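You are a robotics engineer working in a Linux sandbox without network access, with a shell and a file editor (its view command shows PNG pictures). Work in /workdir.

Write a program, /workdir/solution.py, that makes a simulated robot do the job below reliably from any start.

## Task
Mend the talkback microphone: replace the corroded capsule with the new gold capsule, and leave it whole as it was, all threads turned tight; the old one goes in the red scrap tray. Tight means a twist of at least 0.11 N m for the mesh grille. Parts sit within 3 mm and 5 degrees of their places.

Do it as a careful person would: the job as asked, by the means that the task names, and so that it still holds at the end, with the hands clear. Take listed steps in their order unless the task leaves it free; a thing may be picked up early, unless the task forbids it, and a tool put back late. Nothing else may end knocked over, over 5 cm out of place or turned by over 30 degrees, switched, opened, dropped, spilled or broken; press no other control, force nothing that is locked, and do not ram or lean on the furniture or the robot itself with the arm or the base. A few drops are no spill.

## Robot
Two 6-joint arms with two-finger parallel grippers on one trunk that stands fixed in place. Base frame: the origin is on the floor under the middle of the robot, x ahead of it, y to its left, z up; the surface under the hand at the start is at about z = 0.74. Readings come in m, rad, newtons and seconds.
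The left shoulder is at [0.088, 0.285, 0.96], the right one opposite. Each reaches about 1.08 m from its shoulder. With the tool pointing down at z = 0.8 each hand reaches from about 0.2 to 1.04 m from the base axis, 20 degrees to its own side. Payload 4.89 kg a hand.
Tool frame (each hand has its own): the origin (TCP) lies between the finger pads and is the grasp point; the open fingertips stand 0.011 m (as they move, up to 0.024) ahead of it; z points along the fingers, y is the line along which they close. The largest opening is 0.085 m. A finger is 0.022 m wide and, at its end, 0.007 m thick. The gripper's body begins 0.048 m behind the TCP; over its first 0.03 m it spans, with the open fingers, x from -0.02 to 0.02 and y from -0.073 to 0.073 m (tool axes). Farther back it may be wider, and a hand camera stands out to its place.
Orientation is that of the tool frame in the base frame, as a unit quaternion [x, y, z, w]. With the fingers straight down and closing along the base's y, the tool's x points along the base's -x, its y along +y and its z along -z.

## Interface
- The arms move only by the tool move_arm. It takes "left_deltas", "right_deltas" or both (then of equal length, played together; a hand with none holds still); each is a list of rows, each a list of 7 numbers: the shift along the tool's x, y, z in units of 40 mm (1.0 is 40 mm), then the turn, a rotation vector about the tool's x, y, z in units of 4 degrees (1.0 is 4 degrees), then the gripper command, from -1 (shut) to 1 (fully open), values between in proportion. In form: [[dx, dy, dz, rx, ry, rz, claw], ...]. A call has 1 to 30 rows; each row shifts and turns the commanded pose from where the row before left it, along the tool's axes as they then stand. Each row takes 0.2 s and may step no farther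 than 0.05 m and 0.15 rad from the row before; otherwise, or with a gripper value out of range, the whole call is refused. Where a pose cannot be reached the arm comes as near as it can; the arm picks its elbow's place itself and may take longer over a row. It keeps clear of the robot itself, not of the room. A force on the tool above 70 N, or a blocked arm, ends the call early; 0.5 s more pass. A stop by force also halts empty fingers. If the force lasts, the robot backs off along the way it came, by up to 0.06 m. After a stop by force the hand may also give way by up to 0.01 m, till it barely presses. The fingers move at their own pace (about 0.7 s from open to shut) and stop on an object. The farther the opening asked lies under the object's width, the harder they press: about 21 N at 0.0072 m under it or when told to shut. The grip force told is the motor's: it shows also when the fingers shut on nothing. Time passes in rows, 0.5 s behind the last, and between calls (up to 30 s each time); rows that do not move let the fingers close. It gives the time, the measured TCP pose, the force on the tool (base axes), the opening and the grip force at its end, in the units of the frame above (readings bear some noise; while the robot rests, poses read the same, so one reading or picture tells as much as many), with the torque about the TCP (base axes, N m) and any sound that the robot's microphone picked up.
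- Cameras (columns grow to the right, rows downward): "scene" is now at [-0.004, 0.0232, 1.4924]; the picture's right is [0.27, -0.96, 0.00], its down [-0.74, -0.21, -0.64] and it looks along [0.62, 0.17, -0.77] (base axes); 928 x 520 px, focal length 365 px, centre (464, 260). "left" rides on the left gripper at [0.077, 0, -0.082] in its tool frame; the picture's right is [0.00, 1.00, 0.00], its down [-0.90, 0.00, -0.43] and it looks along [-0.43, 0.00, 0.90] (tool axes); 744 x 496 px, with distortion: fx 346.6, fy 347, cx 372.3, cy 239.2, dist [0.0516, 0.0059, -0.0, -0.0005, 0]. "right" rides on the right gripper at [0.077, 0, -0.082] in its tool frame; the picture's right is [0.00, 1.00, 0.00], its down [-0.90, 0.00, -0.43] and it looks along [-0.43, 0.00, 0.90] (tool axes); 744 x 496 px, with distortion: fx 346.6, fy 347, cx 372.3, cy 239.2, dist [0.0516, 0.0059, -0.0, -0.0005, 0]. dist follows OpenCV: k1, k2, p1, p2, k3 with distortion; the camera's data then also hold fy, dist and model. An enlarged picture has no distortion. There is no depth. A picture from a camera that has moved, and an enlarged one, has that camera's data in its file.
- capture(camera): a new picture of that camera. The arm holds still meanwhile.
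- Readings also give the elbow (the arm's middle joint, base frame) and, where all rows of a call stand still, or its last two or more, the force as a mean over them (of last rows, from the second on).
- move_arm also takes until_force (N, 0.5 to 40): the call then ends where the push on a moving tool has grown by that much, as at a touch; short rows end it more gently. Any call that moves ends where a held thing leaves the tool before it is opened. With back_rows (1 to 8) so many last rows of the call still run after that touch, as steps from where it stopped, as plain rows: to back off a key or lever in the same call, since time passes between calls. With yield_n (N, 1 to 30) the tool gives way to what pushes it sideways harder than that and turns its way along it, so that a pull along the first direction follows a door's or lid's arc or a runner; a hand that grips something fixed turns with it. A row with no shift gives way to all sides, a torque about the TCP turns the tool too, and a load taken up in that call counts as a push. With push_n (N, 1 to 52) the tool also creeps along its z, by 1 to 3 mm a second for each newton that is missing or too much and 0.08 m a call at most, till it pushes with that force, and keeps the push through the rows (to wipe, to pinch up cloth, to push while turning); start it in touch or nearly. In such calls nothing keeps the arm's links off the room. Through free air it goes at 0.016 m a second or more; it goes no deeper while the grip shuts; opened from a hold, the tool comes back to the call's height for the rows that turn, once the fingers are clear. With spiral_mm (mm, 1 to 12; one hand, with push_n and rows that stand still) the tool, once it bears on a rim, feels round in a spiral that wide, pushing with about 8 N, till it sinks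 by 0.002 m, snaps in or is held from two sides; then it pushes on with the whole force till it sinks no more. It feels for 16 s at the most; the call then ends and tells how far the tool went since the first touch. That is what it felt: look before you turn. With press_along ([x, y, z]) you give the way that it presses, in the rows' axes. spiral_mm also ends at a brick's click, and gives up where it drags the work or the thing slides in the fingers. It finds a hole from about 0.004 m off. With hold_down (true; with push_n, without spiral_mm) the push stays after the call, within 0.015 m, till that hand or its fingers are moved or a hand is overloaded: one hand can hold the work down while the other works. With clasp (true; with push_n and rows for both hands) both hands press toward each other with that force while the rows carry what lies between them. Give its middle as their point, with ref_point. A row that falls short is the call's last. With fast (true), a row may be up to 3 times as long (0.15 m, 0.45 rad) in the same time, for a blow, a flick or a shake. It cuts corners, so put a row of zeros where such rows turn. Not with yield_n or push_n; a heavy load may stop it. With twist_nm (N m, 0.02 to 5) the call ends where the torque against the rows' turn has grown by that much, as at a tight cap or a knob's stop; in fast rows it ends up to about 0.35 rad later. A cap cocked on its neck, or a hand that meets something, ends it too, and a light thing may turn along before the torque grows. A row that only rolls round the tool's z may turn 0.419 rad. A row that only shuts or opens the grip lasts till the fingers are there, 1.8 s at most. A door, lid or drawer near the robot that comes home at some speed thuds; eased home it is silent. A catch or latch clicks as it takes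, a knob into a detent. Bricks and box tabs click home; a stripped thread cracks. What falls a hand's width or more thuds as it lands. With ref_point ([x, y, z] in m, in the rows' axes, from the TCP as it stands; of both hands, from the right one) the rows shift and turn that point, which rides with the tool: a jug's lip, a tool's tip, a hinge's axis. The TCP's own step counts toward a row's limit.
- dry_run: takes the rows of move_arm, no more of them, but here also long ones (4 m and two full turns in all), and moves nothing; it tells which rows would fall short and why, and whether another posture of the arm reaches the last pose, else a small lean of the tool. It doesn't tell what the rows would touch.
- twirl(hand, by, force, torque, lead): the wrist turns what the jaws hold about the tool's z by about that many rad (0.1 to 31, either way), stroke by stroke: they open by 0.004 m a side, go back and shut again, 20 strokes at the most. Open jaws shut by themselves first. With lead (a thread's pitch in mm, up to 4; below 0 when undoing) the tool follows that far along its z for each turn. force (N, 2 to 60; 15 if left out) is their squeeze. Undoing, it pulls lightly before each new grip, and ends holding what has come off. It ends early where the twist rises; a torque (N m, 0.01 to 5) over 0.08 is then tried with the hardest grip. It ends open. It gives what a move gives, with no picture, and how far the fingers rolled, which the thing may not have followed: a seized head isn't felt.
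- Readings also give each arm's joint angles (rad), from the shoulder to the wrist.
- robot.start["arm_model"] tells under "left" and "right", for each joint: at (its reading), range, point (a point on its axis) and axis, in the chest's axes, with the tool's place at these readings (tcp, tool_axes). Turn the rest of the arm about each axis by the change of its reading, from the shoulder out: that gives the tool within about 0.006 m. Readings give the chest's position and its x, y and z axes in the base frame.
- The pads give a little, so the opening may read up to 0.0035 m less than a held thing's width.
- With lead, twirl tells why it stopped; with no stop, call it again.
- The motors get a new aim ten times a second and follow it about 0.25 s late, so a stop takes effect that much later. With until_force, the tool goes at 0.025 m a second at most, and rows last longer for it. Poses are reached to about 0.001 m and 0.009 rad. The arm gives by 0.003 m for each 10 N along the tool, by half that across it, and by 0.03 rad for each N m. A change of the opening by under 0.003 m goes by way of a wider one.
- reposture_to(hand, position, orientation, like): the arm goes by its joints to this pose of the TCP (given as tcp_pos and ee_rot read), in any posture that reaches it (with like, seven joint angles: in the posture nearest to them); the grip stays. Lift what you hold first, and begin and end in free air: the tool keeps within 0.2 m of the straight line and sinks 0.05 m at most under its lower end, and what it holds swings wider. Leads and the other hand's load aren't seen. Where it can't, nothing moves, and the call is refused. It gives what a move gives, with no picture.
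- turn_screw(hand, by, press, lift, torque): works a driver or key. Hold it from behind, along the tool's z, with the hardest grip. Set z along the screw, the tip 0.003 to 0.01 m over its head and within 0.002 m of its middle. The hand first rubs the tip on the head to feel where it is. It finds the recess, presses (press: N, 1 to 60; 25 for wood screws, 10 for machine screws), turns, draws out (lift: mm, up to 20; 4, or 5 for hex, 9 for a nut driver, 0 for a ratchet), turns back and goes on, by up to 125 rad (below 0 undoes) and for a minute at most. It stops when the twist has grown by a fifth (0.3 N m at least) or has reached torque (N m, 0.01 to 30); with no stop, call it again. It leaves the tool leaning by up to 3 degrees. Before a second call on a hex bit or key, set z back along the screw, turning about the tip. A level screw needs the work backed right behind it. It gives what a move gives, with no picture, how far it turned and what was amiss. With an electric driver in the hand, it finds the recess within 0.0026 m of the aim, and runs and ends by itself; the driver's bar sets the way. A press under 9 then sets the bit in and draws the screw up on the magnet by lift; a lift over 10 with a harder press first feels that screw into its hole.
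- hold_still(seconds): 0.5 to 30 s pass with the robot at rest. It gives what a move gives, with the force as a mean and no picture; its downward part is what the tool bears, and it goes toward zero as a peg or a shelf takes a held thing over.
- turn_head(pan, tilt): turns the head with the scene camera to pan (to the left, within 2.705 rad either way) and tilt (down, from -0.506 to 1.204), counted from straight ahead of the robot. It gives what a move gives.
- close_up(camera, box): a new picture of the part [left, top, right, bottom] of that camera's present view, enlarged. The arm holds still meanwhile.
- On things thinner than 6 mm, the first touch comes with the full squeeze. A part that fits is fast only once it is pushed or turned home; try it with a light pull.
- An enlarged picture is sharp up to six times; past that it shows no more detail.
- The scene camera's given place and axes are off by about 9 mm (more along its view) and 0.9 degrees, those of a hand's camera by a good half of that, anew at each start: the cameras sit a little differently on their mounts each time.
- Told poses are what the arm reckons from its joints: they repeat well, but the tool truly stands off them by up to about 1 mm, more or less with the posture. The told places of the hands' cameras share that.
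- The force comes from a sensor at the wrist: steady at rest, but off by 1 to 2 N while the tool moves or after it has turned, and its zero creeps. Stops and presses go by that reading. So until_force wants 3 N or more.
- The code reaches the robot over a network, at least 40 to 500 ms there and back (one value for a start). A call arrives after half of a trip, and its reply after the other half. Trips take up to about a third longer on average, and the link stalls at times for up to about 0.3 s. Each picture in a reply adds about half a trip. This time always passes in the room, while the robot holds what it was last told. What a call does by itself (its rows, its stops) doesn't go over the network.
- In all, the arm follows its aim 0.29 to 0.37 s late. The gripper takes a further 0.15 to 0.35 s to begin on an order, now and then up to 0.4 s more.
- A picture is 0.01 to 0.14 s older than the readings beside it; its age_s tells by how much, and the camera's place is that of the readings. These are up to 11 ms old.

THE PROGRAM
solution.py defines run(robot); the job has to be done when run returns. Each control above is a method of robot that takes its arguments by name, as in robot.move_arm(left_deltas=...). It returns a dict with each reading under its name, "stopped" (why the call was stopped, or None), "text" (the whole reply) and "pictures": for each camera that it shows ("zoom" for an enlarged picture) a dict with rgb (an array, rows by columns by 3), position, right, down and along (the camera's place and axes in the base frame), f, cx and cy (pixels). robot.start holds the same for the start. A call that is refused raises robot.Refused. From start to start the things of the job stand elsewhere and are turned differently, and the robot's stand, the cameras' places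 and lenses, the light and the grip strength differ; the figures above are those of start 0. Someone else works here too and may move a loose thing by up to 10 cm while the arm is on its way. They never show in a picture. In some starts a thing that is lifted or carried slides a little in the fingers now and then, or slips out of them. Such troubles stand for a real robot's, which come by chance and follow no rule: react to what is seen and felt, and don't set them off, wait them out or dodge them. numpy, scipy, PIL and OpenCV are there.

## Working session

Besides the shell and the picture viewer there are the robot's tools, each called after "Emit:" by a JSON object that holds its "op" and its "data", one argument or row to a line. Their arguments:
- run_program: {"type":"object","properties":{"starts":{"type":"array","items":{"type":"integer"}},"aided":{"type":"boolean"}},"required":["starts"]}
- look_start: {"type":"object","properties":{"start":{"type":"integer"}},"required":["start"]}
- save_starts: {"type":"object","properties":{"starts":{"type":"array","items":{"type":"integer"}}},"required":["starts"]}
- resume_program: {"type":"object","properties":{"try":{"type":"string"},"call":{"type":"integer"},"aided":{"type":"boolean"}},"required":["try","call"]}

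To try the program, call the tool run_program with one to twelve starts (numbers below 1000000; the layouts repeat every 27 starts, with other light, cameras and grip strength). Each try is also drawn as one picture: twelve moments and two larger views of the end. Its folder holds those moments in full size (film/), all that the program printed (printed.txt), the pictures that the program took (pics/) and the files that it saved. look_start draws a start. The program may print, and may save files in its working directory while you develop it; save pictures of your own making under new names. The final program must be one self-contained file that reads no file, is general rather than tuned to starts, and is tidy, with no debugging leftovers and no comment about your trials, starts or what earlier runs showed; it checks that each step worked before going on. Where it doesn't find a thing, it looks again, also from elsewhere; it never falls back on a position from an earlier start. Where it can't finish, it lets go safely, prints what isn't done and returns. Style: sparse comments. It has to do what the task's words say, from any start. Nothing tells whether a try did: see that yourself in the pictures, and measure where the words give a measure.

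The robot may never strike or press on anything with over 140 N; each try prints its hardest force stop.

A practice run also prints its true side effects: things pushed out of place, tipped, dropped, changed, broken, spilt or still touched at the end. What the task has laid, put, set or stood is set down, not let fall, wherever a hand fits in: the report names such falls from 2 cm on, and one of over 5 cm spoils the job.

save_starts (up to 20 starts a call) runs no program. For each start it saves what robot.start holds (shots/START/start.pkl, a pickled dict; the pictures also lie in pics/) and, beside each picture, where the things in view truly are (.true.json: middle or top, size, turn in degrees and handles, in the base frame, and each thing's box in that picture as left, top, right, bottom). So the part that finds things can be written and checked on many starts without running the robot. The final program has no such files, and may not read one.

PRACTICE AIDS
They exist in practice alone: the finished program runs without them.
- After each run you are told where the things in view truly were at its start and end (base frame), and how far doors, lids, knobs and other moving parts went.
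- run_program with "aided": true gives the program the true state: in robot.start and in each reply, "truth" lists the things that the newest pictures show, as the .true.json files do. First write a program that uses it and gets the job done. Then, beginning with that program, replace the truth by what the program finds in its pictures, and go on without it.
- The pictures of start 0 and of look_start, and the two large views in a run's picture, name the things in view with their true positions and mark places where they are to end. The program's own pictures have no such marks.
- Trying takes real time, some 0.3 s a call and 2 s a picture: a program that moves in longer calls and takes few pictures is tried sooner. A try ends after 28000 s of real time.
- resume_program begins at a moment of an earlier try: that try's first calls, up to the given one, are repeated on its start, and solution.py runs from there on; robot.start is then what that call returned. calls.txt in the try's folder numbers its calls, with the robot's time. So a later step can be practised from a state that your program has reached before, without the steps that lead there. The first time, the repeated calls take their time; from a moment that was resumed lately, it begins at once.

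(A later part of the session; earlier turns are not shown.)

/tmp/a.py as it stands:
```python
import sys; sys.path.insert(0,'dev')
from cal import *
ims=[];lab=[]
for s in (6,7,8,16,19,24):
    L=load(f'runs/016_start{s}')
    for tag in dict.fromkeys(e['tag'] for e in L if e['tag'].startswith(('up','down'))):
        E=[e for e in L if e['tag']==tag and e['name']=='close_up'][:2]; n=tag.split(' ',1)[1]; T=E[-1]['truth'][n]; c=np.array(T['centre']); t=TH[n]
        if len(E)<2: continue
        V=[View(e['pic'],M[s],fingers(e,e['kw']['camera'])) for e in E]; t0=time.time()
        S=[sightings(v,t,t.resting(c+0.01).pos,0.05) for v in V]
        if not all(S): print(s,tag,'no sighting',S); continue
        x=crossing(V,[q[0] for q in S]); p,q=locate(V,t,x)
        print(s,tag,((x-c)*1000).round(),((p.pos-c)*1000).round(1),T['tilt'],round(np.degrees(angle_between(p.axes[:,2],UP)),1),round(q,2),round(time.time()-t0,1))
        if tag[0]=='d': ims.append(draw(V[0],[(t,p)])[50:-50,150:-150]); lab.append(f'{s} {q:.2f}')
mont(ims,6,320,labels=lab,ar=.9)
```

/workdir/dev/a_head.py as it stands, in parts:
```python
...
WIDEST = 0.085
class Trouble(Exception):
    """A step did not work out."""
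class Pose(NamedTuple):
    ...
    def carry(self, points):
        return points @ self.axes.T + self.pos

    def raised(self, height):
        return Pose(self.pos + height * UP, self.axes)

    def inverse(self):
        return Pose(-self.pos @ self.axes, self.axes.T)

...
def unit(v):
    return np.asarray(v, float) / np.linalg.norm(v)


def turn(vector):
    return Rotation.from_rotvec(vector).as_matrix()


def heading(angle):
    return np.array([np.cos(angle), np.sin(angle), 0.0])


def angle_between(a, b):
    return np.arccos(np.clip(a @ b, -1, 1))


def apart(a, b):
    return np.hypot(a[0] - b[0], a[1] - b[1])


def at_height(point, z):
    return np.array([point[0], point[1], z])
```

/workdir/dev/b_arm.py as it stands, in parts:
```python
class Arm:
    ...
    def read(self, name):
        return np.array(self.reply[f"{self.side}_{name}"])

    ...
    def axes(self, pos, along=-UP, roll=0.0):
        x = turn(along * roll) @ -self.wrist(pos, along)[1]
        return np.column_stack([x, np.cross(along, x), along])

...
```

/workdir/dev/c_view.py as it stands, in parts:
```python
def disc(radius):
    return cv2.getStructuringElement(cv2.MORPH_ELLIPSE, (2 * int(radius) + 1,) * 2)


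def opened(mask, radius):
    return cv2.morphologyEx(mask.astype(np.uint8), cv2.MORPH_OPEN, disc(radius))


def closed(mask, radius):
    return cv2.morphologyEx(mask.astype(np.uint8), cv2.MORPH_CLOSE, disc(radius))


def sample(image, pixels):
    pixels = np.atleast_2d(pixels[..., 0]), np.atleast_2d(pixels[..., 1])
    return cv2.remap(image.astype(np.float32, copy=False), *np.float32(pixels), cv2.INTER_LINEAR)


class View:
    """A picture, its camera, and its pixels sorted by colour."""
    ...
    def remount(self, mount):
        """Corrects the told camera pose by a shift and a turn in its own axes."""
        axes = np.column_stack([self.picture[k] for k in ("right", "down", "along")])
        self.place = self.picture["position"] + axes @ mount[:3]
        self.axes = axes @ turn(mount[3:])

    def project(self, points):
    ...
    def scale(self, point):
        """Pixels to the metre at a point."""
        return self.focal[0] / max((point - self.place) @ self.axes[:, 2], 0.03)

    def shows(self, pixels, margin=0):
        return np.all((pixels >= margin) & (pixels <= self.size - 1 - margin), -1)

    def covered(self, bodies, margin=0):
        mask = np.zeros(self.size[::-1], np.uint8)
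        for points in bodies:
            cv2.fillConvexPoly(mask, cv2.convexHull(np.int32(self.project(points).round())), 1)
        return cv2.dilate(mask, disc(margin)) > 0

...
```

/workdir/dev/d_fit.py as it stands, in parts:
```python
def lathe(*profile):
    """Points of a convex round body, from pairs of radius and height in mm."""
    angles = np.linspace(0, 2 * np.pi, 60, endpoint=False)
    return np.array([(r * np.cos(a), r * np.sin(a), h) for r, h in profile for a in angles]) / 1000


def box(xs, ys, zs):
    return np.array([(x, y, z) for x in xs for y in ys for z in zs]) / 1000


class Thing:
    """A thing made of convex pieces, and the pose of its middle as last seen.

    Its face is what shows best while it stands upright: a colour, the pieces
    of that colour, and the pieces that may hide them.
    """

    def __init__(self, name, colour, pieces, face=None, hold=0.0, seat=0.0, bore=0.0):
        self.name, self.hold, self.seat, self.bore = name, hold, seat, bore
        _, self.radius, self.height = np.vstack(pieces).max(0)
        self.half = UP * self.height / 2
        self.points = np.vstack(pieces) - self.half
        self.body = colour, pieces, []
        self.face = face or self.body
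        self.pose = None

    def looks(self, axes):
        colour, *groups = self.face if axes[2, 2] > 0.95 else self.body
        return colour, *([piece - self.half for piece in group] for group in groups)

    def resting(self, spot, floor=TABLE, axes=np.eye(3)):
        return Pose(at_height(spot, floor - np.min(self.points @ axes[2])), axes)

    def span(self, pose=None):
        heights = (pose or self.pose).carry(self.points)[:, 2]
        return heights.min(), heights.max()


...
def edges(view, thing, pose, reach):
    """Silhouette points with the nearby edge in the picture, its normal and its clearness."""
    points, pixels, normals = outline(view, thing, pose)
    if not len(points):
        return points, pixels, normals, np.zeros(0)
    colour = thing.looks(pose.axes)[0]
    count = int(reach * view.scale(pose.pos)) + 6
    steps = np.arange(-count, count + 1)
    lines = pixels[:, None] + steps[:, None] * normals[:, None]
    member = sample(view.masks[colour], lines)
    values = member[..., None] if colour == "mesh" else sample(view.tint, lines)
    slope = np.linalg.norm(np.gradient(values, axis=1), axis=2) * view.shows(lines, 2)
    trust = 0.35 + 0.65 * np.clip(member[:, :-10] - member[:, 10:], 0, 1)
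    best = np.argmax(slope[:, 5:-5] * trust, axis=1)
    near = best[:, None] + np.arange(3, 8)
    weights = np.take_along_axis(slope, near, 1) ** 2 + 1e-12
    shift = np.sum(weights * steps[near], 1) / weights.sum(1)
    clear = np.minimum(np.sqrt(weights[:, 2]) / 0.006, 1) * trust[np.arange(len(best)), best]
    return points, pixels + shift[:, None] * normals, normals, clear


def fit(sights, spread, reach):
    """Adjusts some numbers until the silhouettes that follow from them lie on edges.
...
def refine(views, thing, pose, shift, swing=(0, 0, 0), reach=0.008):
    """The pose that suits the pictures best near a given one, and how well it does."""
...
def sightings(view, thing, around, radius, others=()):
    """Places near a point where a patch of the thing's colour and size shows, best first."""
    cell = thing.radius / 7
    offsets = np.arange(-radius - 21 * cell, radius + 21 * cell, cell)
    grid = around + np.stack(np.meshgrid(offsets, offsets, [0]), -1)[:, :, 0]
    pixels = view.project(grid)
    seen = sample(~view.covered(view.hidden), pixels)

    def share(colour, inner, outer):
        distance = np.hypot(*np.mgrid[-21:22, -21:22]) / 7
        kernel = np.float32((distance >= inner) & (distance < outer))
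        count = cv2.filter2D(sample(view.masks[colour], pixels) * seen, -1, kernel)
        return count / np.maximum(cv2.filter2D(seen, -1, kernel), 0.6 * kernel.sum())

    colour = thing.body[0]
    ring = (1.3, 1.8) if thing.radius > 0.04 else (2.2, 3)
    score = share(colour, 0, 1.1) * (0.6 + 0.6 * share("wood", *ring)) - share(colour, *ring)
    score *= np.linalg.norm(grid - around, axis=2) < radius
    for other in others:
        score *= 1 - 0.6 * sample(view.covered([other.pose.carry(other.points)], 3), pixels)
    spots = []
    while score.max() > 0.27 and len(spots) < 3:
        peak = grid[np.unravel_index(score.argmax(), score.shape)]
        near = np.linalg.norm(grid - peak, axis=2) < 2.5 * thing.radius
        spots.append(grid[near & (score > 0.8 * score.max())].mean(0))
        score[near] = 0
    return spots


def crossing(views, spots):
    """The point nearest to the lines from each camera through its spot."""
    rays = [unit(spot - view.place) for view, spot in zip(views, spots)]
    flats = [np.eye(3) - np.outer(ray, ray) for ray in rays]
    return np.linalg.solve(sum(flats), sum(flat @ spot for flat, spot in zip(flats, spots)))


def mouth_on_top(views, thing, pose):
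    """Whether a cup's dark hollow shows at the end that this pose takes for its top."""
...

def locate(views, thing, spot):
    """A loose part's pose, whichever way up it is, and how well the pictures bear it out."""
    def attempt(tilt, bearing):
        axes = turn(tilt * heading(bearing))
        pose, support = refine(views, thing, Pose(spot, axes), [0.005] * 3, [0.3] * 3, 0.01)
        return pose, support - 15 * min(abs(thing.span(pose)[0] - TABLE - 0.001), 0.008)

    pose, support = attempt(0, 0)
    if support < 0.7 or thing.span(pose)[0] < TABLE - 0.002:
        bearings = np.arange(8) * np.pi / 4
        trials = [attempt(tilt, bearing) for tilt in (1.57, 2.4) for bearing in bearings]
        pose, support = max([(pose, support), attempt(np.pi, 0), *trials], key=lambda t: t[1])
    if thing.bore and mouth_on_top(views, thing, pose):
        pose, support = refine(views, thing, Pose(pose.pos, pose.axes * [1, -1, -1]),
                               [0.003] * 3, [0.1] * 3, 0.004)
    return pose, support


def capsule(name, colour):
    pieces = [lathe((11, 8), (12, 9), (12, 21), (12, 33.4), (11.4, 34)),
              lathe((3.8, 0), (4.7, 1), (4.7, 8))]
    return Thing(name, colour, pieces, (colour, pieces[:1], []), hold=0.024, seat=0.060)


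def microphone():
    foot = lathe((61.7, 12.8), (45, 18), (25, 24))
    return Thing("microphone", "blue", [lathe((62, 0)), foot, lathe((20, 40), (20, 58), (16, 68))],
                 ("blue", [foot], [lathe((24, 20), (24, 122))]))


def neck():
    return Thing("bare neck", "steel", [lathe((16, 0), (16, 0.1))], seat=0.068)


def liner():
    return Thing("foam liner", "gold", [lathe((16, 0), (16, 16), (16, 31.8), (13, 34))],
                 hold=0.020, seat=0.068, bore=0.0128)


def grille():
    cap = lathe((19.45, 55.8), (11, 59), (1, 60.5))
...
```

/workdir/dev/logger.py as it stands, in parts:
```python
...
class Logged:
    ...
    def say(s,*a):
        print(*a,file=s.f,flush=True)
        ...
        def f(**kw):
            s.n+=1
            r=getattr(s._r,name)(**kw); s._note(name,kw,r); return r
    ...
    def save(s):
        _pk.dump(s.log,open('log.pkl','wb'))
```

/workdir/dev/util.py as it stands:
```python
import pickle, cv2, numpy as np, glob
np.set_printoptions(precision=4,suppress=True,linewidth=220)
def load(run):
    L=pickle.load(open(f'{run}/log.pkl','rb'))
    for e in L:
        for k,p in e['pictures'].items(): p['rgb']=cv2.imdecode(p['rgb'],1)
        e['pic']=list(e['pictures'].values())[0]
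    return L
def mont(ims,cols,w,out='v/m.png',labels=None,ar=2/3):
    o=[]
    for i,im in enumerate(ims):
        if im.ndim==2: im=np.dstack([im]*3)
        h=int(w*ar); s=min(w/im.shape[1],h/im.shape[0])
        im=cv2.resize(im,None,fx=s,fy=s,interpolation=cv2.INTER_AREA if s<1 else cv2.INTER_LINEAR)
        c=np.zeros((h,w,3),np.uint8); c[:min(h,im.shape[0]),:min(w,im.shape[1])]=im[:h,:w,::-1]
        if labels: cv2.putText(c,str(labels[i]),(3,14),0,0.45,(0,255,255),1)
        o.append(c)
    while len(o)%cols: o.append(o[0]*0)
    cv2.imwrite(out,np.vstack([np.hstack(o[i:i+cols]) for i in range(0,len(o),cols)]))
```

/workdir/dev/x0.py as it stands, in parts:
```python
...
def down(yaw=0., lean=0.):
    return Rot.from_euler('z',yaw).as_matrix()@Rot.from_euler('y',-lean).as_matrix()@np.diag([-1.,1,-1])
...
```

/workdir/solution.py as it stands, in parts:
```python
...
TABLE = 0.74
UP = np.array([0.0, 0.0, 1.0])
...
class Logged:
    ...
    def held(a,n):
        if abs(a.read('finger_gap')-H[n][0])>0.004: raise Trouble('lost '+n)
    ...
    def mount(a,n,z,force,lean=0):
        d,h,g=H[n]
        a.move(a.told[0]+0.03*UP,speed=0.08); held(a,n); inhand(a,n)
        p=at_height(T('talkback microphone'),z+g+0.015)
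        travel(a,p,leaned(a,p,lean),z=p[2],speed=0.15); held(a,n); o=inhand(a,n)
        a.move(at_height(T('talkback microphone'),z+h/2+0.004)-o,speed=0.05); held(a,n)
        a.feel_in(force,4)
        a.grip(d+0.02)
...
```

View /workdir/v/m.png

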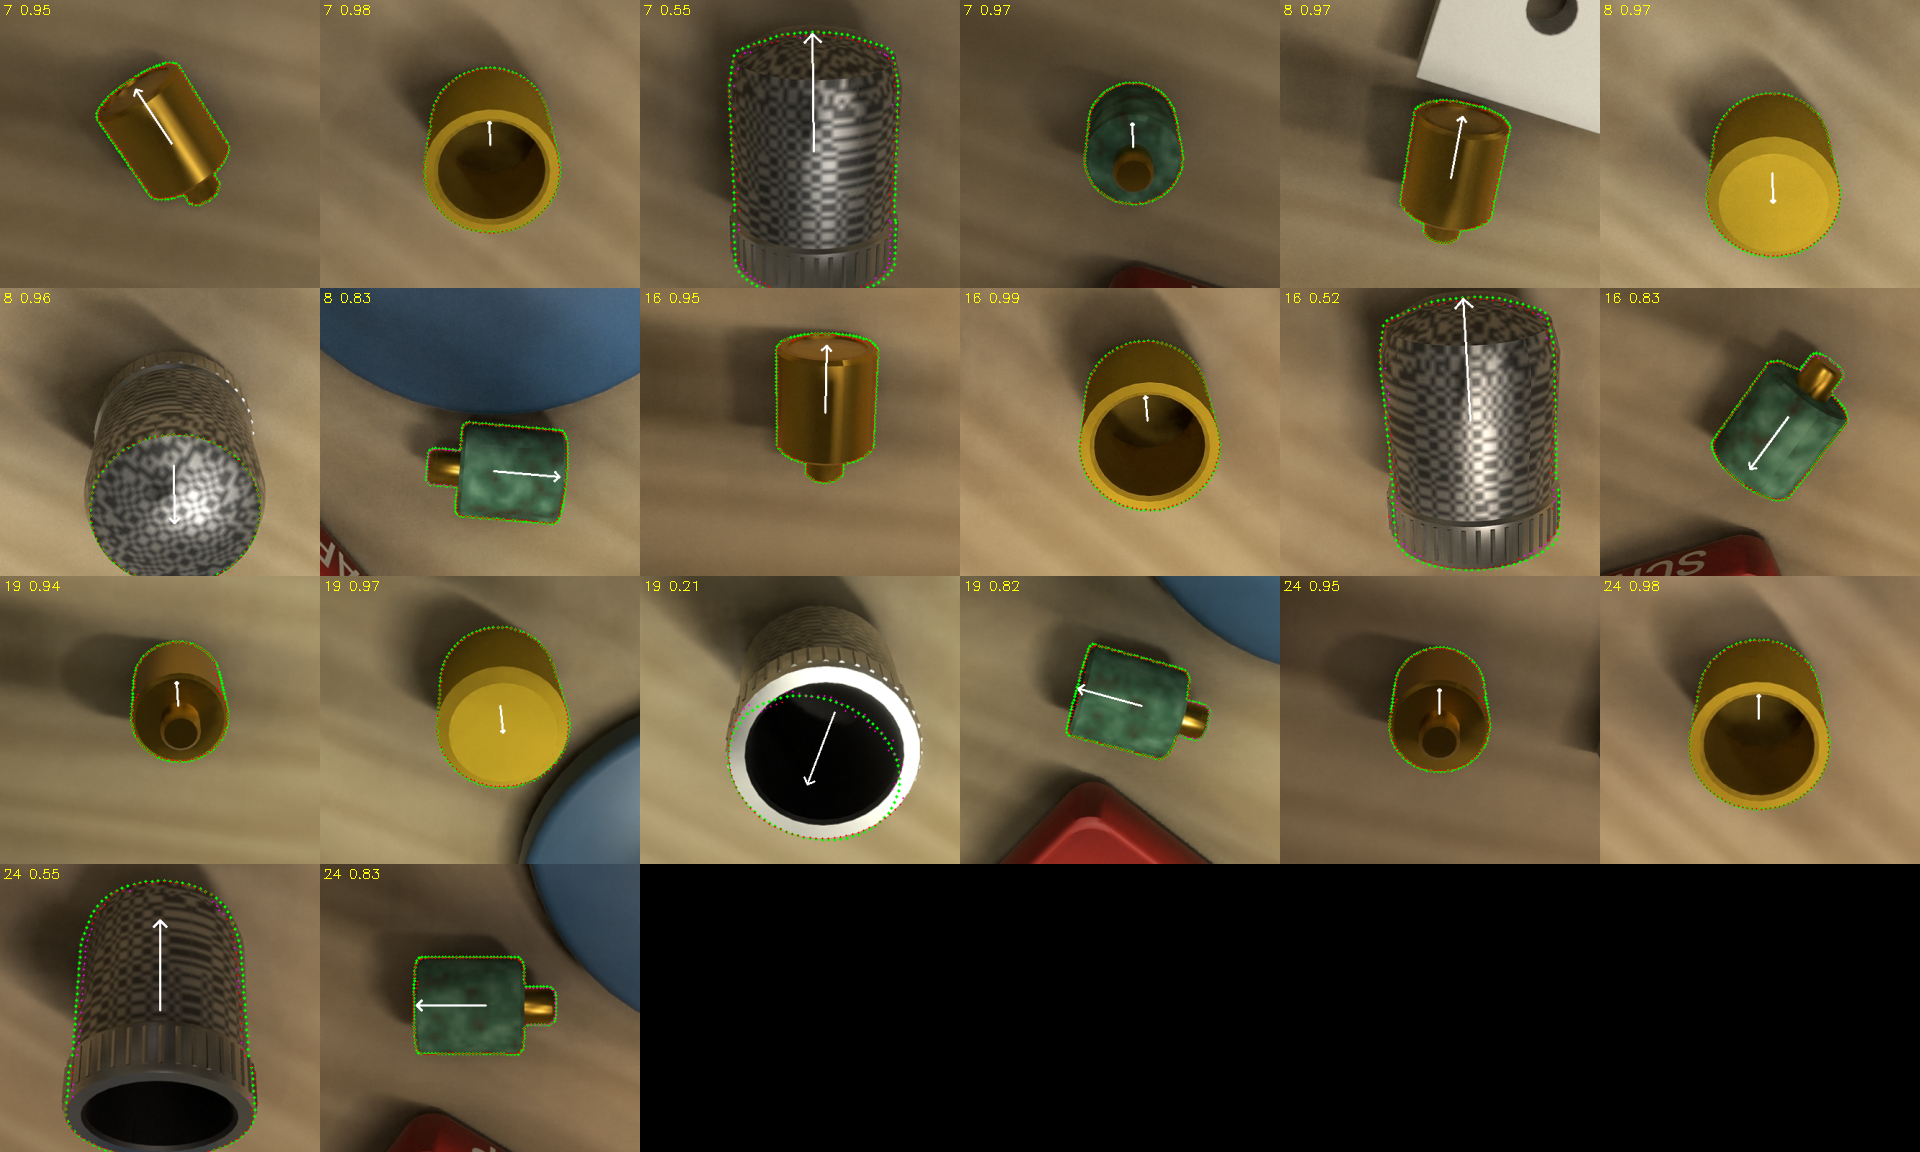

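```bash
cd /workdir; python3 - <<'E'
s=open('dev/d_fit.py').read()
i=s.index('class Thing'); j=s.index('    def resting')
s=s[:i]+'''class Looks(NamedTuple):
    colour: str
    pieces: list
    screens: list = []


class Thing:
    """A thing made of convex pieces, and the pose of its middle as last seen.

    above and below are what shows best of it when it stands upright or upside
    down. hold is the height on it for the pads, seat its height on the microphone.
    """

    def __init__(self, name, body, above=None, below=None, hold=0.0, seat=0.0, bore=0.0):
        self.name, self.hold, self.seat, self.bore = name, hold, TABLE + seat, bore
        self.body, self.above, self.below = body, above or body, below or body
        _, self.radius, self.height = np.vstack(body.pieces).max(0)
        self.half = UP * self.height / 2
        self.points = np.vstack(body.pieces) - self.half
        self.pose = None

    def looks(self, axes):
        colour, *groups = \\
            self.above if axes[2, 2] > 0.95 else self.below if axes[2, 2] < -0.95 else self.body
        return Looks(colour, *([piece - self.half for piece in group] for group in groups))

'''+s[j:]
s=s.replace('thing.looks(pose.axes)[0]','thing.looks(pose.axes).colour').replace('thing.body[0]','thing.body.colour')
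i=s.index('def locate')
s=s[:i]+'''def locate(views, thing, spot):
    """A loose part's pose, whichever way up it is, and how well the pictures bear it out."""
    def attempt(floor, tilt, bearing=0.0, swing=0.3):
        start = thing.resting(spot, floor, turn(tilt * heading(bearing)))
        pose, support = refine(views, thing, start, [0.005, 0.005, 0.002], [swing] * 3, 0.012)
        return pose, support - 15 * min(abs(thing.span(pose)[0] - TABLE - 0.001), 0.008)

    pose, support = attempt(TABLE, 0, swing=0.01)
    for floor in (TABLE, TABLE + 0.016):
        if support < 0.7 or thing.span(pose)[0] < TABLE - 0.003:
            trials = [attempt(floor, tilt, swing=0.05) for tilt in (0, np.pi)]
            trials += [attempt(floor, tilt, i * np.pi / 4) for tilt in (1.57, 2.4) for i in range(8)]
            pose, support = max([(pose, support), *trials], key=lambda trial: trial[1])
    if thing.bore and mouth_on_top(views, thing, pose):
        flipped = Pose(pose.pos, pose.axes * [1, -1, -1])
        pose, support = refine(views, thing, flipped, [0.003] * 3, [0.1] * 3, 0.004)
    return pose, support


def microphone():
    foot = lathe((61.7, 12.8), (45, 18), (25, 24))
    post = lathe((20, 24), (20, 40), (20, 58), (16, 68))
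    return Thing("microphone", Looks("blue", [lathe((62, 0)), foot, post]),
                 Looks("blue", [foot], [lathe((24, 20), (24, 122))]))


def neck():
    return Thing("bare neck", Looks("steel", [lathe((16, 0))]), seat=0.068)


def capsule(name, colour):
    can = lathe((11, 8), (12, 9), (12, 21), (12, 33.4), (11.4, 34))
    peg = lathe((3.8, 0), (4.7, 1), (4.7, 8))
    return Thing(name, Looks(colour, [can, peg]), Looks(colour, [can]), hold=0.024, seat=0.06)


def liner():
    cup = lathe((16, 0), (16, 16), (16, 31.8), (13, 34))
    return Thing("foam liner", Looks("gold", [cup]), hold=0.02, seat=0.068, bore=0.0128)


def grille():
    ring, cap = lathe((21.5, 0), (21.5, 11)), lathe((19.45, 55.8), (11, 59), (1, 60.5))
    mesh = np.vstack([lathe((20.5, 11), (20.5, 30), (20.5, 48)), cap])
    return Thing("mesh grille", Looks("mesh", [ring, mesh]), Looks("steel", [cap]),
                 Looks("steel", [lathe((21, 0))]), hold=0.034, seat=0.058)


def tray():
    corners = [lathe((6, 0), (6, 24))[::5] + corner for corner in box((-34, 34), (-44, 44), [0])]
    rim = [box((-40, 40), range(-40, 41, 10), [24]), box(range(-30, 31, 10), (-50, 50), [24])]
    return Thing("scrap tray", Looks("red", [np.vstack(corners + rim)]))

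'''
open('dev/d_fit.py','w').write(s)
E
python3 /tmp/a.py
```

```text
6 up gold capsule [ 0. -7.  8.] [0.1 0.8 0.6] 90 93.1 0.95 1.2
6 up foam liner [1. 0. 4.] [0.2 0.1 0.2] 0 0.9 0.96 0.1
6 up mesh grille [ 1. -0. 18.] [ 1.  -0.6 -0.2] 0 0.3 0.95 0.0
6 up corroded capsule [-1.  0. 12.] [-0.1 -0.1  0.9] 0 0.9 0.79 0.1
7 up gold capsule [-0.  1.  9.] [0.  0.6 0.2] 0 0.3 0.91 0.0
7 up foam liner [1. 0. 3.] [ 0.7  0.4 -0. ] 0 0.9 0.94 0.0
7 up mesh grille [ 2.  1. 19.] [ 0.8  0.7 -0.3] 0 0.4 0.86 0.0
7 up corroded capsule [1. 1. 9.] [0.6 0.7 0. ] 0 0.5 0.83 0.0
7 down gold capsule [-3.  1.  3.] [0.2 1.2 1. ] 90 90.1 0.95 1.1
7 down foam liner [-1.  0.  9.] [-0.4  0.5  1.2] 180 179.6 0.98 0.1
7 down mesh grille [ 2.  2. 15.] [1.3 0.2 0.1] 90 94.3 0.53 2.0
7 down corroded capsule [-0.  1. -4.] [0.2 0.8 0.9] 180 179.6 0.96 1.1
8 up gold capsule [-0.  1.  8.] [-0.1  0.5 -0. ] 0 0.3 0.93 0.0
8 up foam liner [-0.  0.  5.] [-0.1  0.2  0. ] 0 1.0 0.96 0.0
8 up mesh grille [-2.  1. 21.] [ 0.3  0.4 -0.3] 0 0.2 0.95 0.0
8 up corroded capsule [ 1.  0. 11.] [ 0.3 -0.1  0.5] 0 0.6 0.76 0.0
8 down gold capsule [-1.  1.  1.] [0.6 0.7 0.7] 90 89.9 0.97 1.1
8 down foam liner [0. 1. 5.] [0.1 0.9 0.2] 0 0.7 0.96 0.0
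8 down mesh grille [ 0.  0. 17.] [ 0.6  0.6 -0.3] 0 0.1 0.96 0.0
8 down corroded capsule [1. 5. 7.] [0.6 0.5 1.5] 90 90.3 0.84 1.0
16 up gold capsule [ 0. -0.  9.] [ 0.1 -0.3  0.7] 0 0.4 0.89 0.1
16 up foam liner [0. 0. 5.] [0.3 0.  0. ] 0 0.8 0.97 0.0
16 up mesh grille [ 5. -2. 16.] [ 0.9 -0.6 -0.3] 0 0.5 0.95 0.0
16 up corroded capsule [ 0. -0. 13.] [ 0.2 -0.7  0.4] 0 0.6 0.71 0.0
16 down gold capsule [-2.  2.  2.] [-0.2  0.4  1.3] 90 91.1 0.95 1.1
16 down foam liner [ 0. -0.  9.] [ 0.5 -0.1  1.5] 180 179.5 0.99 0.1
16 down mesh grille [ 2.  2. 13.] [ 1.5  0.2 -0. ] 90 94.4 0.52 2.1
16 down corroded capsule [ 3. -3.  2.] [-0.2  0.4  0.9] 90 88.3 0.83 1.9
19 up gold capsule [-0. -2.  7.] [-0.2 -1.6 -0.4] 0 0.3 0.91 0.0
19 up foam liner [-1. -1.  5.] [-0.3 -1.3  0.5] 0 1.0 0.95 0.0
19 up mesh grille [12. -7.  7.] [ 0.4 -0.9 -0. ] 0 0.5 0.88 0.0
19 up corroded capsule [ 1. -2. 11.] [ 0.7 -1.8  0.3] 0 0.5 0.77 0.0
19 down gold capsule [-1. -1.  1.] [-0.6 -0.7  1. ] 180 179.8 0.94 1.1
19 down foam liner [-1. -0.  8.] [-0.  -0.3  1.2] 0 1.1 0.97 0.0
19 down mesh grille [-1. -2. 30.] [ 1.7 -1.3  1.8] 180 176.0 0.63 2.0
19 down corroded capsule [-3. -4.  7.] [ 0.  -0.7  1.3] 90 91.7 0.82 1.0
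24 up gold capsule [ 0. -0.  8.] [ 0.  -0.3 -0. ] 0 0.3 0.92 0.0
24 up foam liner [-5.  1. -4.] [-0.5 -0.1  0.6] 0 0.4 0.71 0.1
24 up mesh grille [ 5. -1. 19.] [-0.2  0.1 -0.2] 0 0.3 0.83 0.0
24 up corroded capsule [-0.  1. 11.] [-0.8  0.2  0.6] 0 0.9 0.77 0.1
24 down gold capsule [-1. -0.  1.] [-0.7  0.   1.4] 180 179.9 0.95 1.0
24 down foam liner [-1. -0.  9.] [-0.7 -0.3  0.9] 180 179.5 0.98 0.1
24 down mesh grille [ 6. -2. 13.] [ 0.5 -0.3  0.7] 147 149.2 0.61 2.0
24 down corroded capsule [-2. -4.  4.] [-0.3  0.5  0.9] 90 89.7 0.84 1.0
```

```bash
cd /workdir; mkdir -p dev/old; cp dev/b_arm.py dev/old/; rm dev/b_arm.py
cat > dev/e_arm.py <<'E'

class Link:
    """Passes calls on to the robot, and keeps its last readings and all that it has heard."""

    def __init__(self, robot):
        self.robot, self.readings, self.heard = robot, robot.start, ""

    def call(self, name, **arguments):
        try:
            reply = getattr(self.robot, name)(**arguments)
        except self.robot.Refused as refusal:
            raise Trouble(f"{name} was refused: {refusal}") from None
        self.heard += str(reply.get("heard") or "")
        if "left_tcp_pos" in reply:
            self.readings = reply
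        return reply

    def picture(self, camera, frame=None):
        if frame is None:
            return self.call("capture", camera=camera)["pictures"][camera]
        return self.call("close_up", camera=camera, box=[int(v) for v in frame])["pictures"]["zoom"]


class Arm:
    """One arm: its kinematics, its camera, the pose it was last told, and its moves."""

    def __init__(self, link, side):
        self.link, self.side = link, side
        start = link.robot.start
        self.told = self.first_pose = self.pose()
        self.first_view = View(start["pictures"][side])
        self.opening, self.mount = WIDEST, np.zeros(6)
        model, chest = start["arm_model"][side], np.array(start["chest position"])
        joints, tcp = model["point"] + chest, model["tcp"] + chest
        across, along = np.array(model["axis"][1]), np.array(model["tool_axes"][2])
        self.base = joints[0]
        self.length = sum(np.linalg.norm(np.cross(joints[b] - joints[a], across))
                          for a, b in ((1, 3), (3, 4)))
        self.hand = (tcp - joints[5]) @ along
        wrist = tcp - self.hand * along
        self.crank = np.linalg.norm(wrist - joints[5])
        self.offset = (wrist - self.base) @ across

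    def read(self, name):
        return np.array(self.link.readings[f"{self.side}_{name}"])

    def pose(self):
        return Pose(self.read("tcp_pos"), Rotation.from_quat(self.read("ee_rot")).as_matrix())

    def wrist(self, pos, along):
        """The first wrist joint's place, the second one's axis, and the normal of the arm's plane."""
        middle = pos - self.hand * along
        x, y, _ = middle - self.base
        swing = np.arctan2(y, x) - np.arcsin(np.clip(self.offset / np.hypot(x, y), -1, 1))
        across = heading(swing + np.pi / 2)
        axis = unit(np.cross(along, across))
        return middle - self.crank * axis, axis, across

    def reaches(self, pose):
        joint, _, across = self.wrist(pose.pos, pose.axes[:, 2])
        return 0.15 < np.linalg.norm(np.cross(joint - self.base, across)) < self.length - 0.012

    def posed(self, pos, along=-UP, roll=0.0):
        """A pose by the way the fingers point and the last joint's turn from its middle."""
        x = turn(along * roll) @ -self.wrist(pos, along)[1]
        return Pose(pos, np.column_stack([x, np.cross(along, x), along]))

    def roll(self, pose):
        x, y, _ = pose.axes[:, 0] @ self.posed(pose.pos, pose.axes[:, 2]).axes
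        return np.arctan2(y, x)

    def balls(self, pose, opening):
        """Centres and radii of balls that fill the hand, its camera and the wrist."""
        half = opening / 2
        finger = np.array([(0, half + 0.003, 0.012, 0.009), (0, half + 0.01, -0.008, 0.013),
                           (0, half + 0.02, -0.03, 0.018), (0, 0.05, -0.06, 0.025)])
        body = [(0, 0, -0.09, 0.04), (0, 0, -0.14, 0.045), (0, 0, -0.19, 0.05),
                (0, 0, -0.25, 0.06), (0.08, 0, -0.095, 0.03)]
        local = np.vstack([finger, finger * [1, -1, 1, 1], body])
        joint, _, across = self.wrist(pose.pos, pose.axes[:, 2])
        centres = np.vstack([pose.carry(local[:, :3]), joint, joint - self.offset * across])
        return centres, np.append(local[:, 3], [0.065, 0.065])

    def fingers(self):
        half = 500 * self.read("finger_gap")
        tip = 26 - 13 * (max(half, 0) / 42.5) ** 2.5
        pad = box((-13, 13), (half - 1, half + 11), (-20, tip))
        links = np.vstack([box((-15, 15), (half + 2, half + 22), [tip - 22]),
                           box((-23, 23), (min(half, 20), 85), [-60])])
        return [self.pose().carry(part * [1, side, 1]) for part in (pad, links) for side in (-1, 1)]

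    def look(self, point=None, radius=None, load=()):
        """A picture of the hand's camera: whole, or enlarged round a point."""
        frame = None
        if point is not None:
            view = self.first_view
            view.remount(self.mount)
            point = (self.first_pose @ self.pose().inverse()).carry(point)
            half = np.minimum(radius * view.scale(point) * np.array([1.5, 1]), view.size / 2)
            middle = np.clip(view.project(point), half, view.size - half)
            frame = [*(middle - half), *(middle + half)]
        return View(self.link.picture(self.side, frame), self.mount, [*self.fingers(), *load])

    def way(self, start, end, speed):
        """The poses, one a row, of a straight move that starts and ends softly."""
        first, last = self.roll(start), self.roll(end)
        swing = abs(last - first) + 1.5 * angle_between(start.axes[:, 2], end.axes[:, 2])
        length = np.linalg.norm(end.pos - start.pos)
        count = int(1.5 * max(length / (0.2 * speed), (swing + 2 * length) / 0.14)) + 1
        shares = np.linspace(0, 1, count + 1)
        return [self.posed(start.pos + t * (end.pos - start.pos),
                           unit(start.axes[:, 2] + t * (end.axes[:, 2] - start.axes[:, 2])),
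                           first + t * (last - first)) for t in shares ** 2 * (3 - 2 * shares)]

    def send(self, steps, **how):
        """Plays rows with the present grip. Tells whether they ran without a stop."""
        claw = 2 * np.clip(self.opening / WIDEST, 0, 1) - 1
        rows = [[float(v) for v in (*step, claw)] for step in steps]
        return not self.link.call("move_arm", **{f"{self.side}_deltas": rows}, **how)["stopped"]

    def follow(self, poses, **how):
        for i in range(0, len(poses), 30):
            batch = poses[i:i + 30]
            steps = [a.inverse() @ b for a, b in zip([self.told] + batch, batch)]
            rows = [(*step.pos / 0.04, *Rotation.from_matrix(step.axes).as_rotvec(True) / 4)
                    for step in steps]
            through = self.send(rows, **how)
            self.told = batch[-1]
            if not through or np.linalg.norm(self.pose().pos - self.told.pos) > 0.005:
                self.told = self.pose()
                return False
        return True

    def move(self, pose, speed=0.2, **how):
        return self.follow(self.way(self.told, pose, speed)[1:], **how)

    def spin(self, angle, rise=0.0, step=0.38):
        shares = np.linspace(0, 1, int(abs(angle) / step) + 2)[1:]
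        return self.follow([self.told @ Pose(-t * rise * UP, turn(t * angle * UP)) for t in shares])

    def align(self, pose):
        """Takes out the small error with which the arm reaches a pose."""
        for _ in range(3):
            if apart(self.pose().pos, pose.pos) > 0.0003:
                self.move(pose @ self.pose().inverse() @ self.told)

    def grip(self, opening):
        self.opening = opening
        self.send([np.zeros(6)])

    def push_down(self, force, rows, **how):
        down = [float(v) for v in -self.told.axes[2]]
        self.send([np.zeros(6)] * rows, push_n=force, press_along=down, **how)
        self.told = self.pose()

    def twirl(self, **how):
        stopped = self.link.call("twirl", hand=self.side, **how)["stopped"]
        self.told, self.opening = self.pose(), float(self.read("finger_gap"))
        return stopped


class Bench:
    """The table: the things of the job, and a map of what else stands on it."""

    CELL = 0.005

    def __init__(self):
        self.mic, self.tray, self.grille, self.liner = microphone(), tray(), grille(), liner()
        self.old, self.new = capsule("corroded capsule", "green"), capsule("gold capsule", "gold")
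        ticks = np.arange(0.2, 1.3, self.CELL), np.arange(-0.8, 0.8, self.CELL), [TABLE]
        self.grid = np.stack(np.meshgrid(*ticks), -1)[:, :, 0]
        self.free = np.zeros(self.grid.shape[:2], bool)
        self.paper = np.zeros(self.grid.shape[:2], np.float32)
        self.clutter = self.grid[0]

    def placed(self, but=None):
        things = self.mic, self.tray, self.grille, self.liner, self.old, self.new
        return [thing for thing in things if thing.pose and thing is not but]

    def note(self, view, radius):
        """Enters where a picture shows bare wood, and guesses the height of the rest."""
        pixels = view.project(self.grid)
        seen = view.shows(pixels, 2) & (sample(view.covered(view.hidden, 6), pixels) == 0)
        seen &= np.linalg.norm((self.grid - view.place)[..., :2], axis=2) < radius
        known = sample(view.covered([thing.pose.carry(thing.points) for thing in self.placed()]), pixels)
        free = (sample(view.masks["wood"], pixels) > 0.5) | (cv2.dilate(known, disc(3)) > 0)
        self.free[seen], self.paper[seen] = free[seen], sample(view.masks["paper"], pixels)[seen]
        depth = ndimage.distance_transform_edt(1 - self.bare()) * self.CELL
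        leaflet = cv2.blur(self.paper, (31, 31)) > 0.2
        height = np.where(leaflet, np.minimum(1.4 * depth, 0.27), np.minimum(0.015 + 0.6 * depth, 0.07))
        self.clutter = (self.grid + height[..., None] * UP)[(depth > 0) & (depth < 0.25)][::2]

    def bare(self):
        return opened(closed(self.free, 1), 2)

    def on_table(self, spot, radius):
        return np.any(np.linalg.norm((self.grid[self.bare() > 0] - spot)[:, :2], axis=1) < radius)

    def obstacles(self, but=None):
        bodies = [thing.pose.carry(thing.points) for thing in self.placed(but)]
        return cKDTree(np.vstack([self.clutter, *bodies]))

    def free_spot(self, thing, arms):
        """A roomy place near the microphone that these arms reach easily."""
        spots = self.grid[::2, ::2][self.bare()[::2, ::2] > 0]
        room = cKDTree(self.obstacles(thing).data[:, :2]).query(spots[:, :2])[0]
        cost = np.linalg.norm(spots - self.mic.near, axis=1)
        cost += 10 * np.maximum(0.07 - room, 0) + 3 * np.maximum(0.1 - room, 0)
        for arm in arms:
            distance = np.linalg.norm((spots - arm.base)[:, :2], axis=1)
            cost += 3 * np.maximum(np.abs(distance - 0.62) - 0.17, 0)
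        return spots[cost.argmin()]

E
cat > dev/f_handle.py <<'E'

class Plan(NamedTuple):
    cost: float
    arm: Arm = None
    grasp: Pose = None
    spot: np.ndarray = None
    axes: np.ndarray = None


class Handler:
    """Finds, picks up, carries and sets down things, one arm at a time."""

    def __init__(self, robot):
        self.link, self.bench = Link(robot), Bench()
        self.arms = [Arm(self.link, side) for side in ("left", "right")]
        self.arm = self.arms[0]
        self.held = self.hold = None

    def clearance(self, pose, obstacles):
        centres, radii = self.arm.balls(pose, max(self.arm.opening, self.arm.read("finger_gap")))
        if self.held:
            load = (pose @ self.hold).carry(self.held.points[::10])
            centres, radii = np.vstack([centres, load]), np.append(radii, [0.008] * len(load))
        return np.min(obstacles.query(centres, distance_upper_bound=0.1)[0] - radii)

    def go(self, pose, **how):
        arrived = self.arm.move(pose, **how)
        self.check_grip()
        if not arrived:
            raise Trouble("the hand was stopped on its way")

    def travel(self, goal):
        """Goes up, across and down to a pose, no higher than is needed to clear everything."""
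        arm, obstacles = self.arm, self.bench.obstacles()
        for level in min(arm.told.pos[2], goal.pos[2]) + np.arange(0, 0.3, 0.015):
            ends = [pose.raised(max(level - pose.pos[2], 0)) for pose in (arm.told, goal)]
            if not all(arm.reaches(pose) for pose in ends):
                break
            if all(self.clearance(pose, obstacles) > 0.012 for pose in arm.way(*ends, 0.06)):
                for pose in (*ends, goal):
                    if not np.allclose(np.vstack(pose), np.vstack(arm.told), atol=2e-4):
                        self.go(pose, speed=0.15 if self.held else 0.2)
                return
        raise Trouble("the hand has no clear way")

    def rest(self):
        self.travel(self.arm.posed(self.arm.base + [0.45, 0, 0.2]))

    def use(self, arm):
        if arm is not self.arm:
            self.rest()
            self.arm = arm
        if not arm.mount.any():
            self.find(self.bench.mic, self.calibrate)

    def look(self, point=None, radius=None):
        load = [(self.arm.pose() @ self.hold).carry(1.2 * self.held.points)] if self.held else []
        return self.arm.look(point, radius, load)

    def stance(self, arm, point, distance, roll):
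        """A pose from which the hand looks at a point, leaning no more than its reach needs."""
        obstacles = self.bench.obstacles()
        outward = -arm.posed(point).axes[:, 0]
        for lean in np.radians([0, 10, 20, 30, 40]):
            along = outward * np.sin(lean) - UP * np.cos(lean)
            for extra in (0, 0.03, 0.06, 0.1):
                pose = arm.posed(point - (distance + extra) * along, along, roll)
                if arm.reaches(pose.raised(0.04)) and self.clearance(pose, obstacles) > 0.015:
                    return pose
        return None

    def view_of(self, point, distance, roll, radius=None):
        pose = self.stance(self.arm, point, distance, roll)
        if not pose:
            raise Trouble("the hand cannot get over the place")
        if not self.held:
            self.arm.opening = WIDEST
        self.travel(pose)
        return self.look(point, radius) if radius else self.look()

    def overviews(self):
        """Pictures of the head's camera, as it stood at first and then turned aside."""
        self.rest()
        pan, tilt = self.link.robot.start["head pan, tilt"]
        for aside in (0, 0.5, -0.5):
            if abs(self.link.readings["head pan, tilt"][0] - pan - aside) > 0.1:
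                self.link.call("turn_head", pan=pan + aside, tilt=tilt)
            whole = View(self.link.picture("scene"))
            yield whole, View(self.link.picture("scene", [*whole.size * 0.27, *whole.size * 0.73]))

    def spot(self, view, thing, around, radius):
        spots = sightings(view, thing, around, radius, self.bench.placed(thing))
        return [spot for spot in spots if self.bench.on_table(spot, thing.radius + 0.03)]

    def candidates(self, thing):
        """Where a thing may be: where it was, around there, and anywhere on the table."""
        last = at_height(thing.near, TABLE)
        yield last
        for roll in (1.5, -1.5):
            if self.stance(self.arm, last, 0.2, roll):
                view = self.view_of(last, 0.2, roll)
                self.bench.note(view, 0.3)
                yield from self.spot(view, thing, last, 0.25)[:2]
        for _, view in self.overviews():
            self.bench.note(view, 1.5)
            yield from self.spot(view, thing, last, 0.5)

    def find(self, thing, measure):
        thing.pose = None
        for spot in self.candidates(thing):
            if measure(thing, spot):
                return
        raise Trouble(f"the {thing.name} is not to be found")

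    def calibrate(self, mic, spot):
        """Works out how the hand's camera sits, from pictures all round the microphone."""
        arm, top = self.arm, self.bench.grille
        if not self.measure_stand(mic, spot, slack=0.01):
            return False
        guess = mic.near
        views = [self.view_of(at_height(guess, TABLE + 0.04), distance, roll, 0.085)
                 for distance, roll in ((0.12, 1.6), (0.19, 0), (0.12, -1.6))]

        def sights(numbers, stack):
            for view in views:
                view.remount(numbers[3:])
            return [(view, thing, thing.resting(guess + numbers[:3], thing.seat))
                    for view in views for thing in stack]

        spread = np.array([0.02, 0.02, 0] + [0.005] * 3 + [0.006] * 3)
        numbers, support = fit(lambda change: sights(change, [mic]), spread, 0.02)
        if top.near is None:
            more, support = fit(lambda change: sights(numbers + change, [mic, top]), spread, 0.004)
            numbers = numbers + more
        mic.pose = None
        if support > 0.6:
            arm.mount, mic.pose = numbers[3:], mic.resting(guess + numbers[:3])
        return support > 0.6

    def measure_stand(self, thing, spot, slack=0.0):
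        """Looks for the microphone or the tray at a spot."""
        point = at_height(spot, TABLE + 0.03)
        if not self.stance(self.arm, point, 0.14, 0):
            return False
        view = self.view_of(point, 0.14, 0, 0.09)
        for seen in sightings(view, thing, spot, 0.05):
            for yaw in np.arange(4) * np.pi / 4:
                start = thing.resting(seen, TABLE, turn(yaw * UP))
                pose, support = refine([view], thing, start, (0.01, 0.01, slack), (0, 0, 0.4), 0.02)
                if support > 0.55:
                    thing.pose = thing.resting(pose.pos, TABLE, pose.axes)
                    self.bench.note(view, 0.3)
                    return True
        return False

    def measure_part(self, thing, spot):
        """Looks for a loose part at a spot, from two sides."""
        point = at_height(spot, TABLE + thing.level)
        arms = [arm for arm in self.arms if self.stance(arm, point, 0.11, 0)]
        if not arms:
            return False
        self.use(self.arm if self.arm in arms else arms[0])
        views, spots = [], []
        for roll in (1.0, -0.4):
            views.append(self.view_of(point, 0.11, roll, thing.radius + 0.04))
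            seen = sightings(views[-1], thing, point, 0.05, self.bench.placed())
            if not seen:
                return False
            point = seen[0]
            spots.append(point)
        pose, support = locate(views, thing, crossing(views, spots))
        if support < (0.35 if thing is self.bench.grille else 0.5):
            return False
        thing.pose = Pose(pose.pos, np.eye(3)) if pose.tilt() < 0.06 else pose
        for view in views:
            self.bench.note(view, 0.3)
        return True

    def cost(self, arm, pose, opening, obstacles):
        high = pose.raised(max(TABLE + 0.18 - pose.pos[2], 0.05))
        if not (arm.reaches(pose) and arm.reaches(high)) or abs(arm.roll(pose)) > 2.9:
            return np.inf
        centres, radii = arm.balls(pose, opening)
        room = obstacles.query(centres, distance_upper_bound=0.1)[0] - radii
        room = np.append(room, (centres[:, 2] - radii - TABLE)[radii > 0.02])
        lean = np.pi - pose.tilt()
        return lean + lean ** 2 + 0.03 * abs(arm.roll(pose)) + 1e4 * np.sum(np.maximum(0.01 - room, 0) ** 2)

    def landing(self, arm, thing, hold, axes, spot, obstacles):
        """The best turn about the vertical for bringing a held thing to a spot, with its cost."""
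        poses = [thing.resting(spot, spot[2], turn(yaw * UP) @ axes @ hold.axes) @ hold.inverse()
                 for yaw in np.radians(range(0, 360, 15))]
        return min(((self.cost(arm, pose, thing.opening, obstacles), pose.axes) for pose in poses),
                   key=lambda option: option[0])

    def plan(self, arm, thing, spot, most_lean=30, right_up=False):
        """The best grasp for taking a thing to a spot."""
        obstacles = self.bench.obstacles(thing)
        options = [(self.cost(arm, grasp, thing.opening, obstacles), grasp, swing)
                   for grasp, swing in grasps(thing, arm.posed(thing.pose.pos).axes[:, 1], most_lean, right_up)]
        best = Plan(np.inf)
        for cost, grasp, swing in sorted(options, key=lambda option: option[0]):
            cost += 2.0 * self.arms.index(arm)
            if cost < best.cost:
                hold = grasp.inverse() @ thing.pose
                more, axes = self.landing(arm, thing, hold, swing @ grasp.axes, spot, obstacles)
                if cost + more < best.cost:
                    best = Plan(cost + more, arm, grasp, spot, axes)
        return best

    def straddle(self, thing, plan):
        """Brings the open fingers round a thing, after a last look at it."""
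        if not plan.arm:
            raise Trouble(f"the {thing.name} is out of reach")
        self.use(plan.arm)
        self.arm.opening = thing.opening
        lift = thing.span()[1] + 0.045 - plan.grasp.pos[2]
        self.travel(plan.grasp.raised(lift))
        view = self.look(thing.pose.pos, thing.radius + 0.03)
        seen, support = refine([view], thing, thing.pose, (0.003, 0.003, 0), reach=0.004)
        if support < 0.3:
            raise Trouble(f"the {thing.name} is no longer where it was")
        grasp = Pose(plan.grasp.pos + seen.pos - thing.pose.pos, plan.grasp.axes)
        thing.pose = seen
        self.go(grasp, speed=0.04, until_force=7)
        self.arm.align(grasp)

    def close_on(self, thing):
        self.arm.grip(0)
        hold = self.arm.pose().inverse() @ thing.pose
        axis = hold.axes[:, 2]
        # The pads centre the thing between them and lay its axis in their plane.
        self.hold = Pose(hold.pos * [1, 0, 1], turn(np.cross(axis, axis * [1, 0, 1])) @ hold.axes)
        self.held, thing.pose = thing, None
        self.check_grip()

    def pick(self, thing, plan):
        self.straddle(thing, plan)
        self.close_on(thing)
        self.lift()

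    def lift(self):
        """Raises what is held: off the table, or until it is clear of the microphone."""
        rise = 0.012
        if apart(self.carried().pos, self.bench.mic.near) < 0.03:
            rise += max(self.held.entry - self.foot(), 0)
        self.go(self.arm.told.raised(rise), speed=0.03)

    def carried(self):
        return self.arm.pose() @ self.hold

    def foot(self):
        return self.held.span(self.carried())[0]

    def check_grip(self):
        if self.held and abs(self.arm.read("finger_gap") - 2 * self.held.radius) > 0.004:
            thing, self.held = self.held, None
            thing.near = self.carried().pos
            raise Trouble(f"the {thing.name} is not in the fingers")

    def check_hold(self):
        """Looks at what is held, which may have slid or tipped between the pads."""
        thing, pose = self.held, self.carried()
        views = [self.arm.look(pose.pos, thing.radius + 0.028)]
        trials = [refine(views, thing, pose.raised(-slide), (0, 0, 0.005), reach=0.004)
                  for slide in (0, 0.007, 0.014, 0.021, -0.007)]
        pose, support = max(trials, key=lambda trial: trial[1])
        tipped = refine(views, thing, pose, [0.002] * 3, (0.05, 0.05, 0), 0.005)
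        if tipped[1] > support + 0.2:
            pose, support = tipped
        if support > 0.35:
            self.hold = self.arm.pose().inverse() @ pose

    def over(self, spot, height, axes):
        """The hand's pose that has the held thing over a spot with its foot at a height."""
        axes = axes @ self.hold.axes
        if axes[2, 2] > 0.9:
            axes = turn(np.cross(axes[:, 2], UP)) @ axes
        return self.held.resting(spot, height, axes) @ self.hold.inverse()

    def bring_over(self, stand, height, axes):
        """Carries what is held over the microphone or the tray, and follows if that was moved."""
        for _ in range(4):
            aim = stand.pose
            self.travel(self.over(aim.pos, height, axes))
            view = self.look(at_height(aim.pos, TABLE + 0.015), 0.075)
            pose, support = refine([view], stand, aim, (0.005, 0.005, 0), (0, 0, 0.05))
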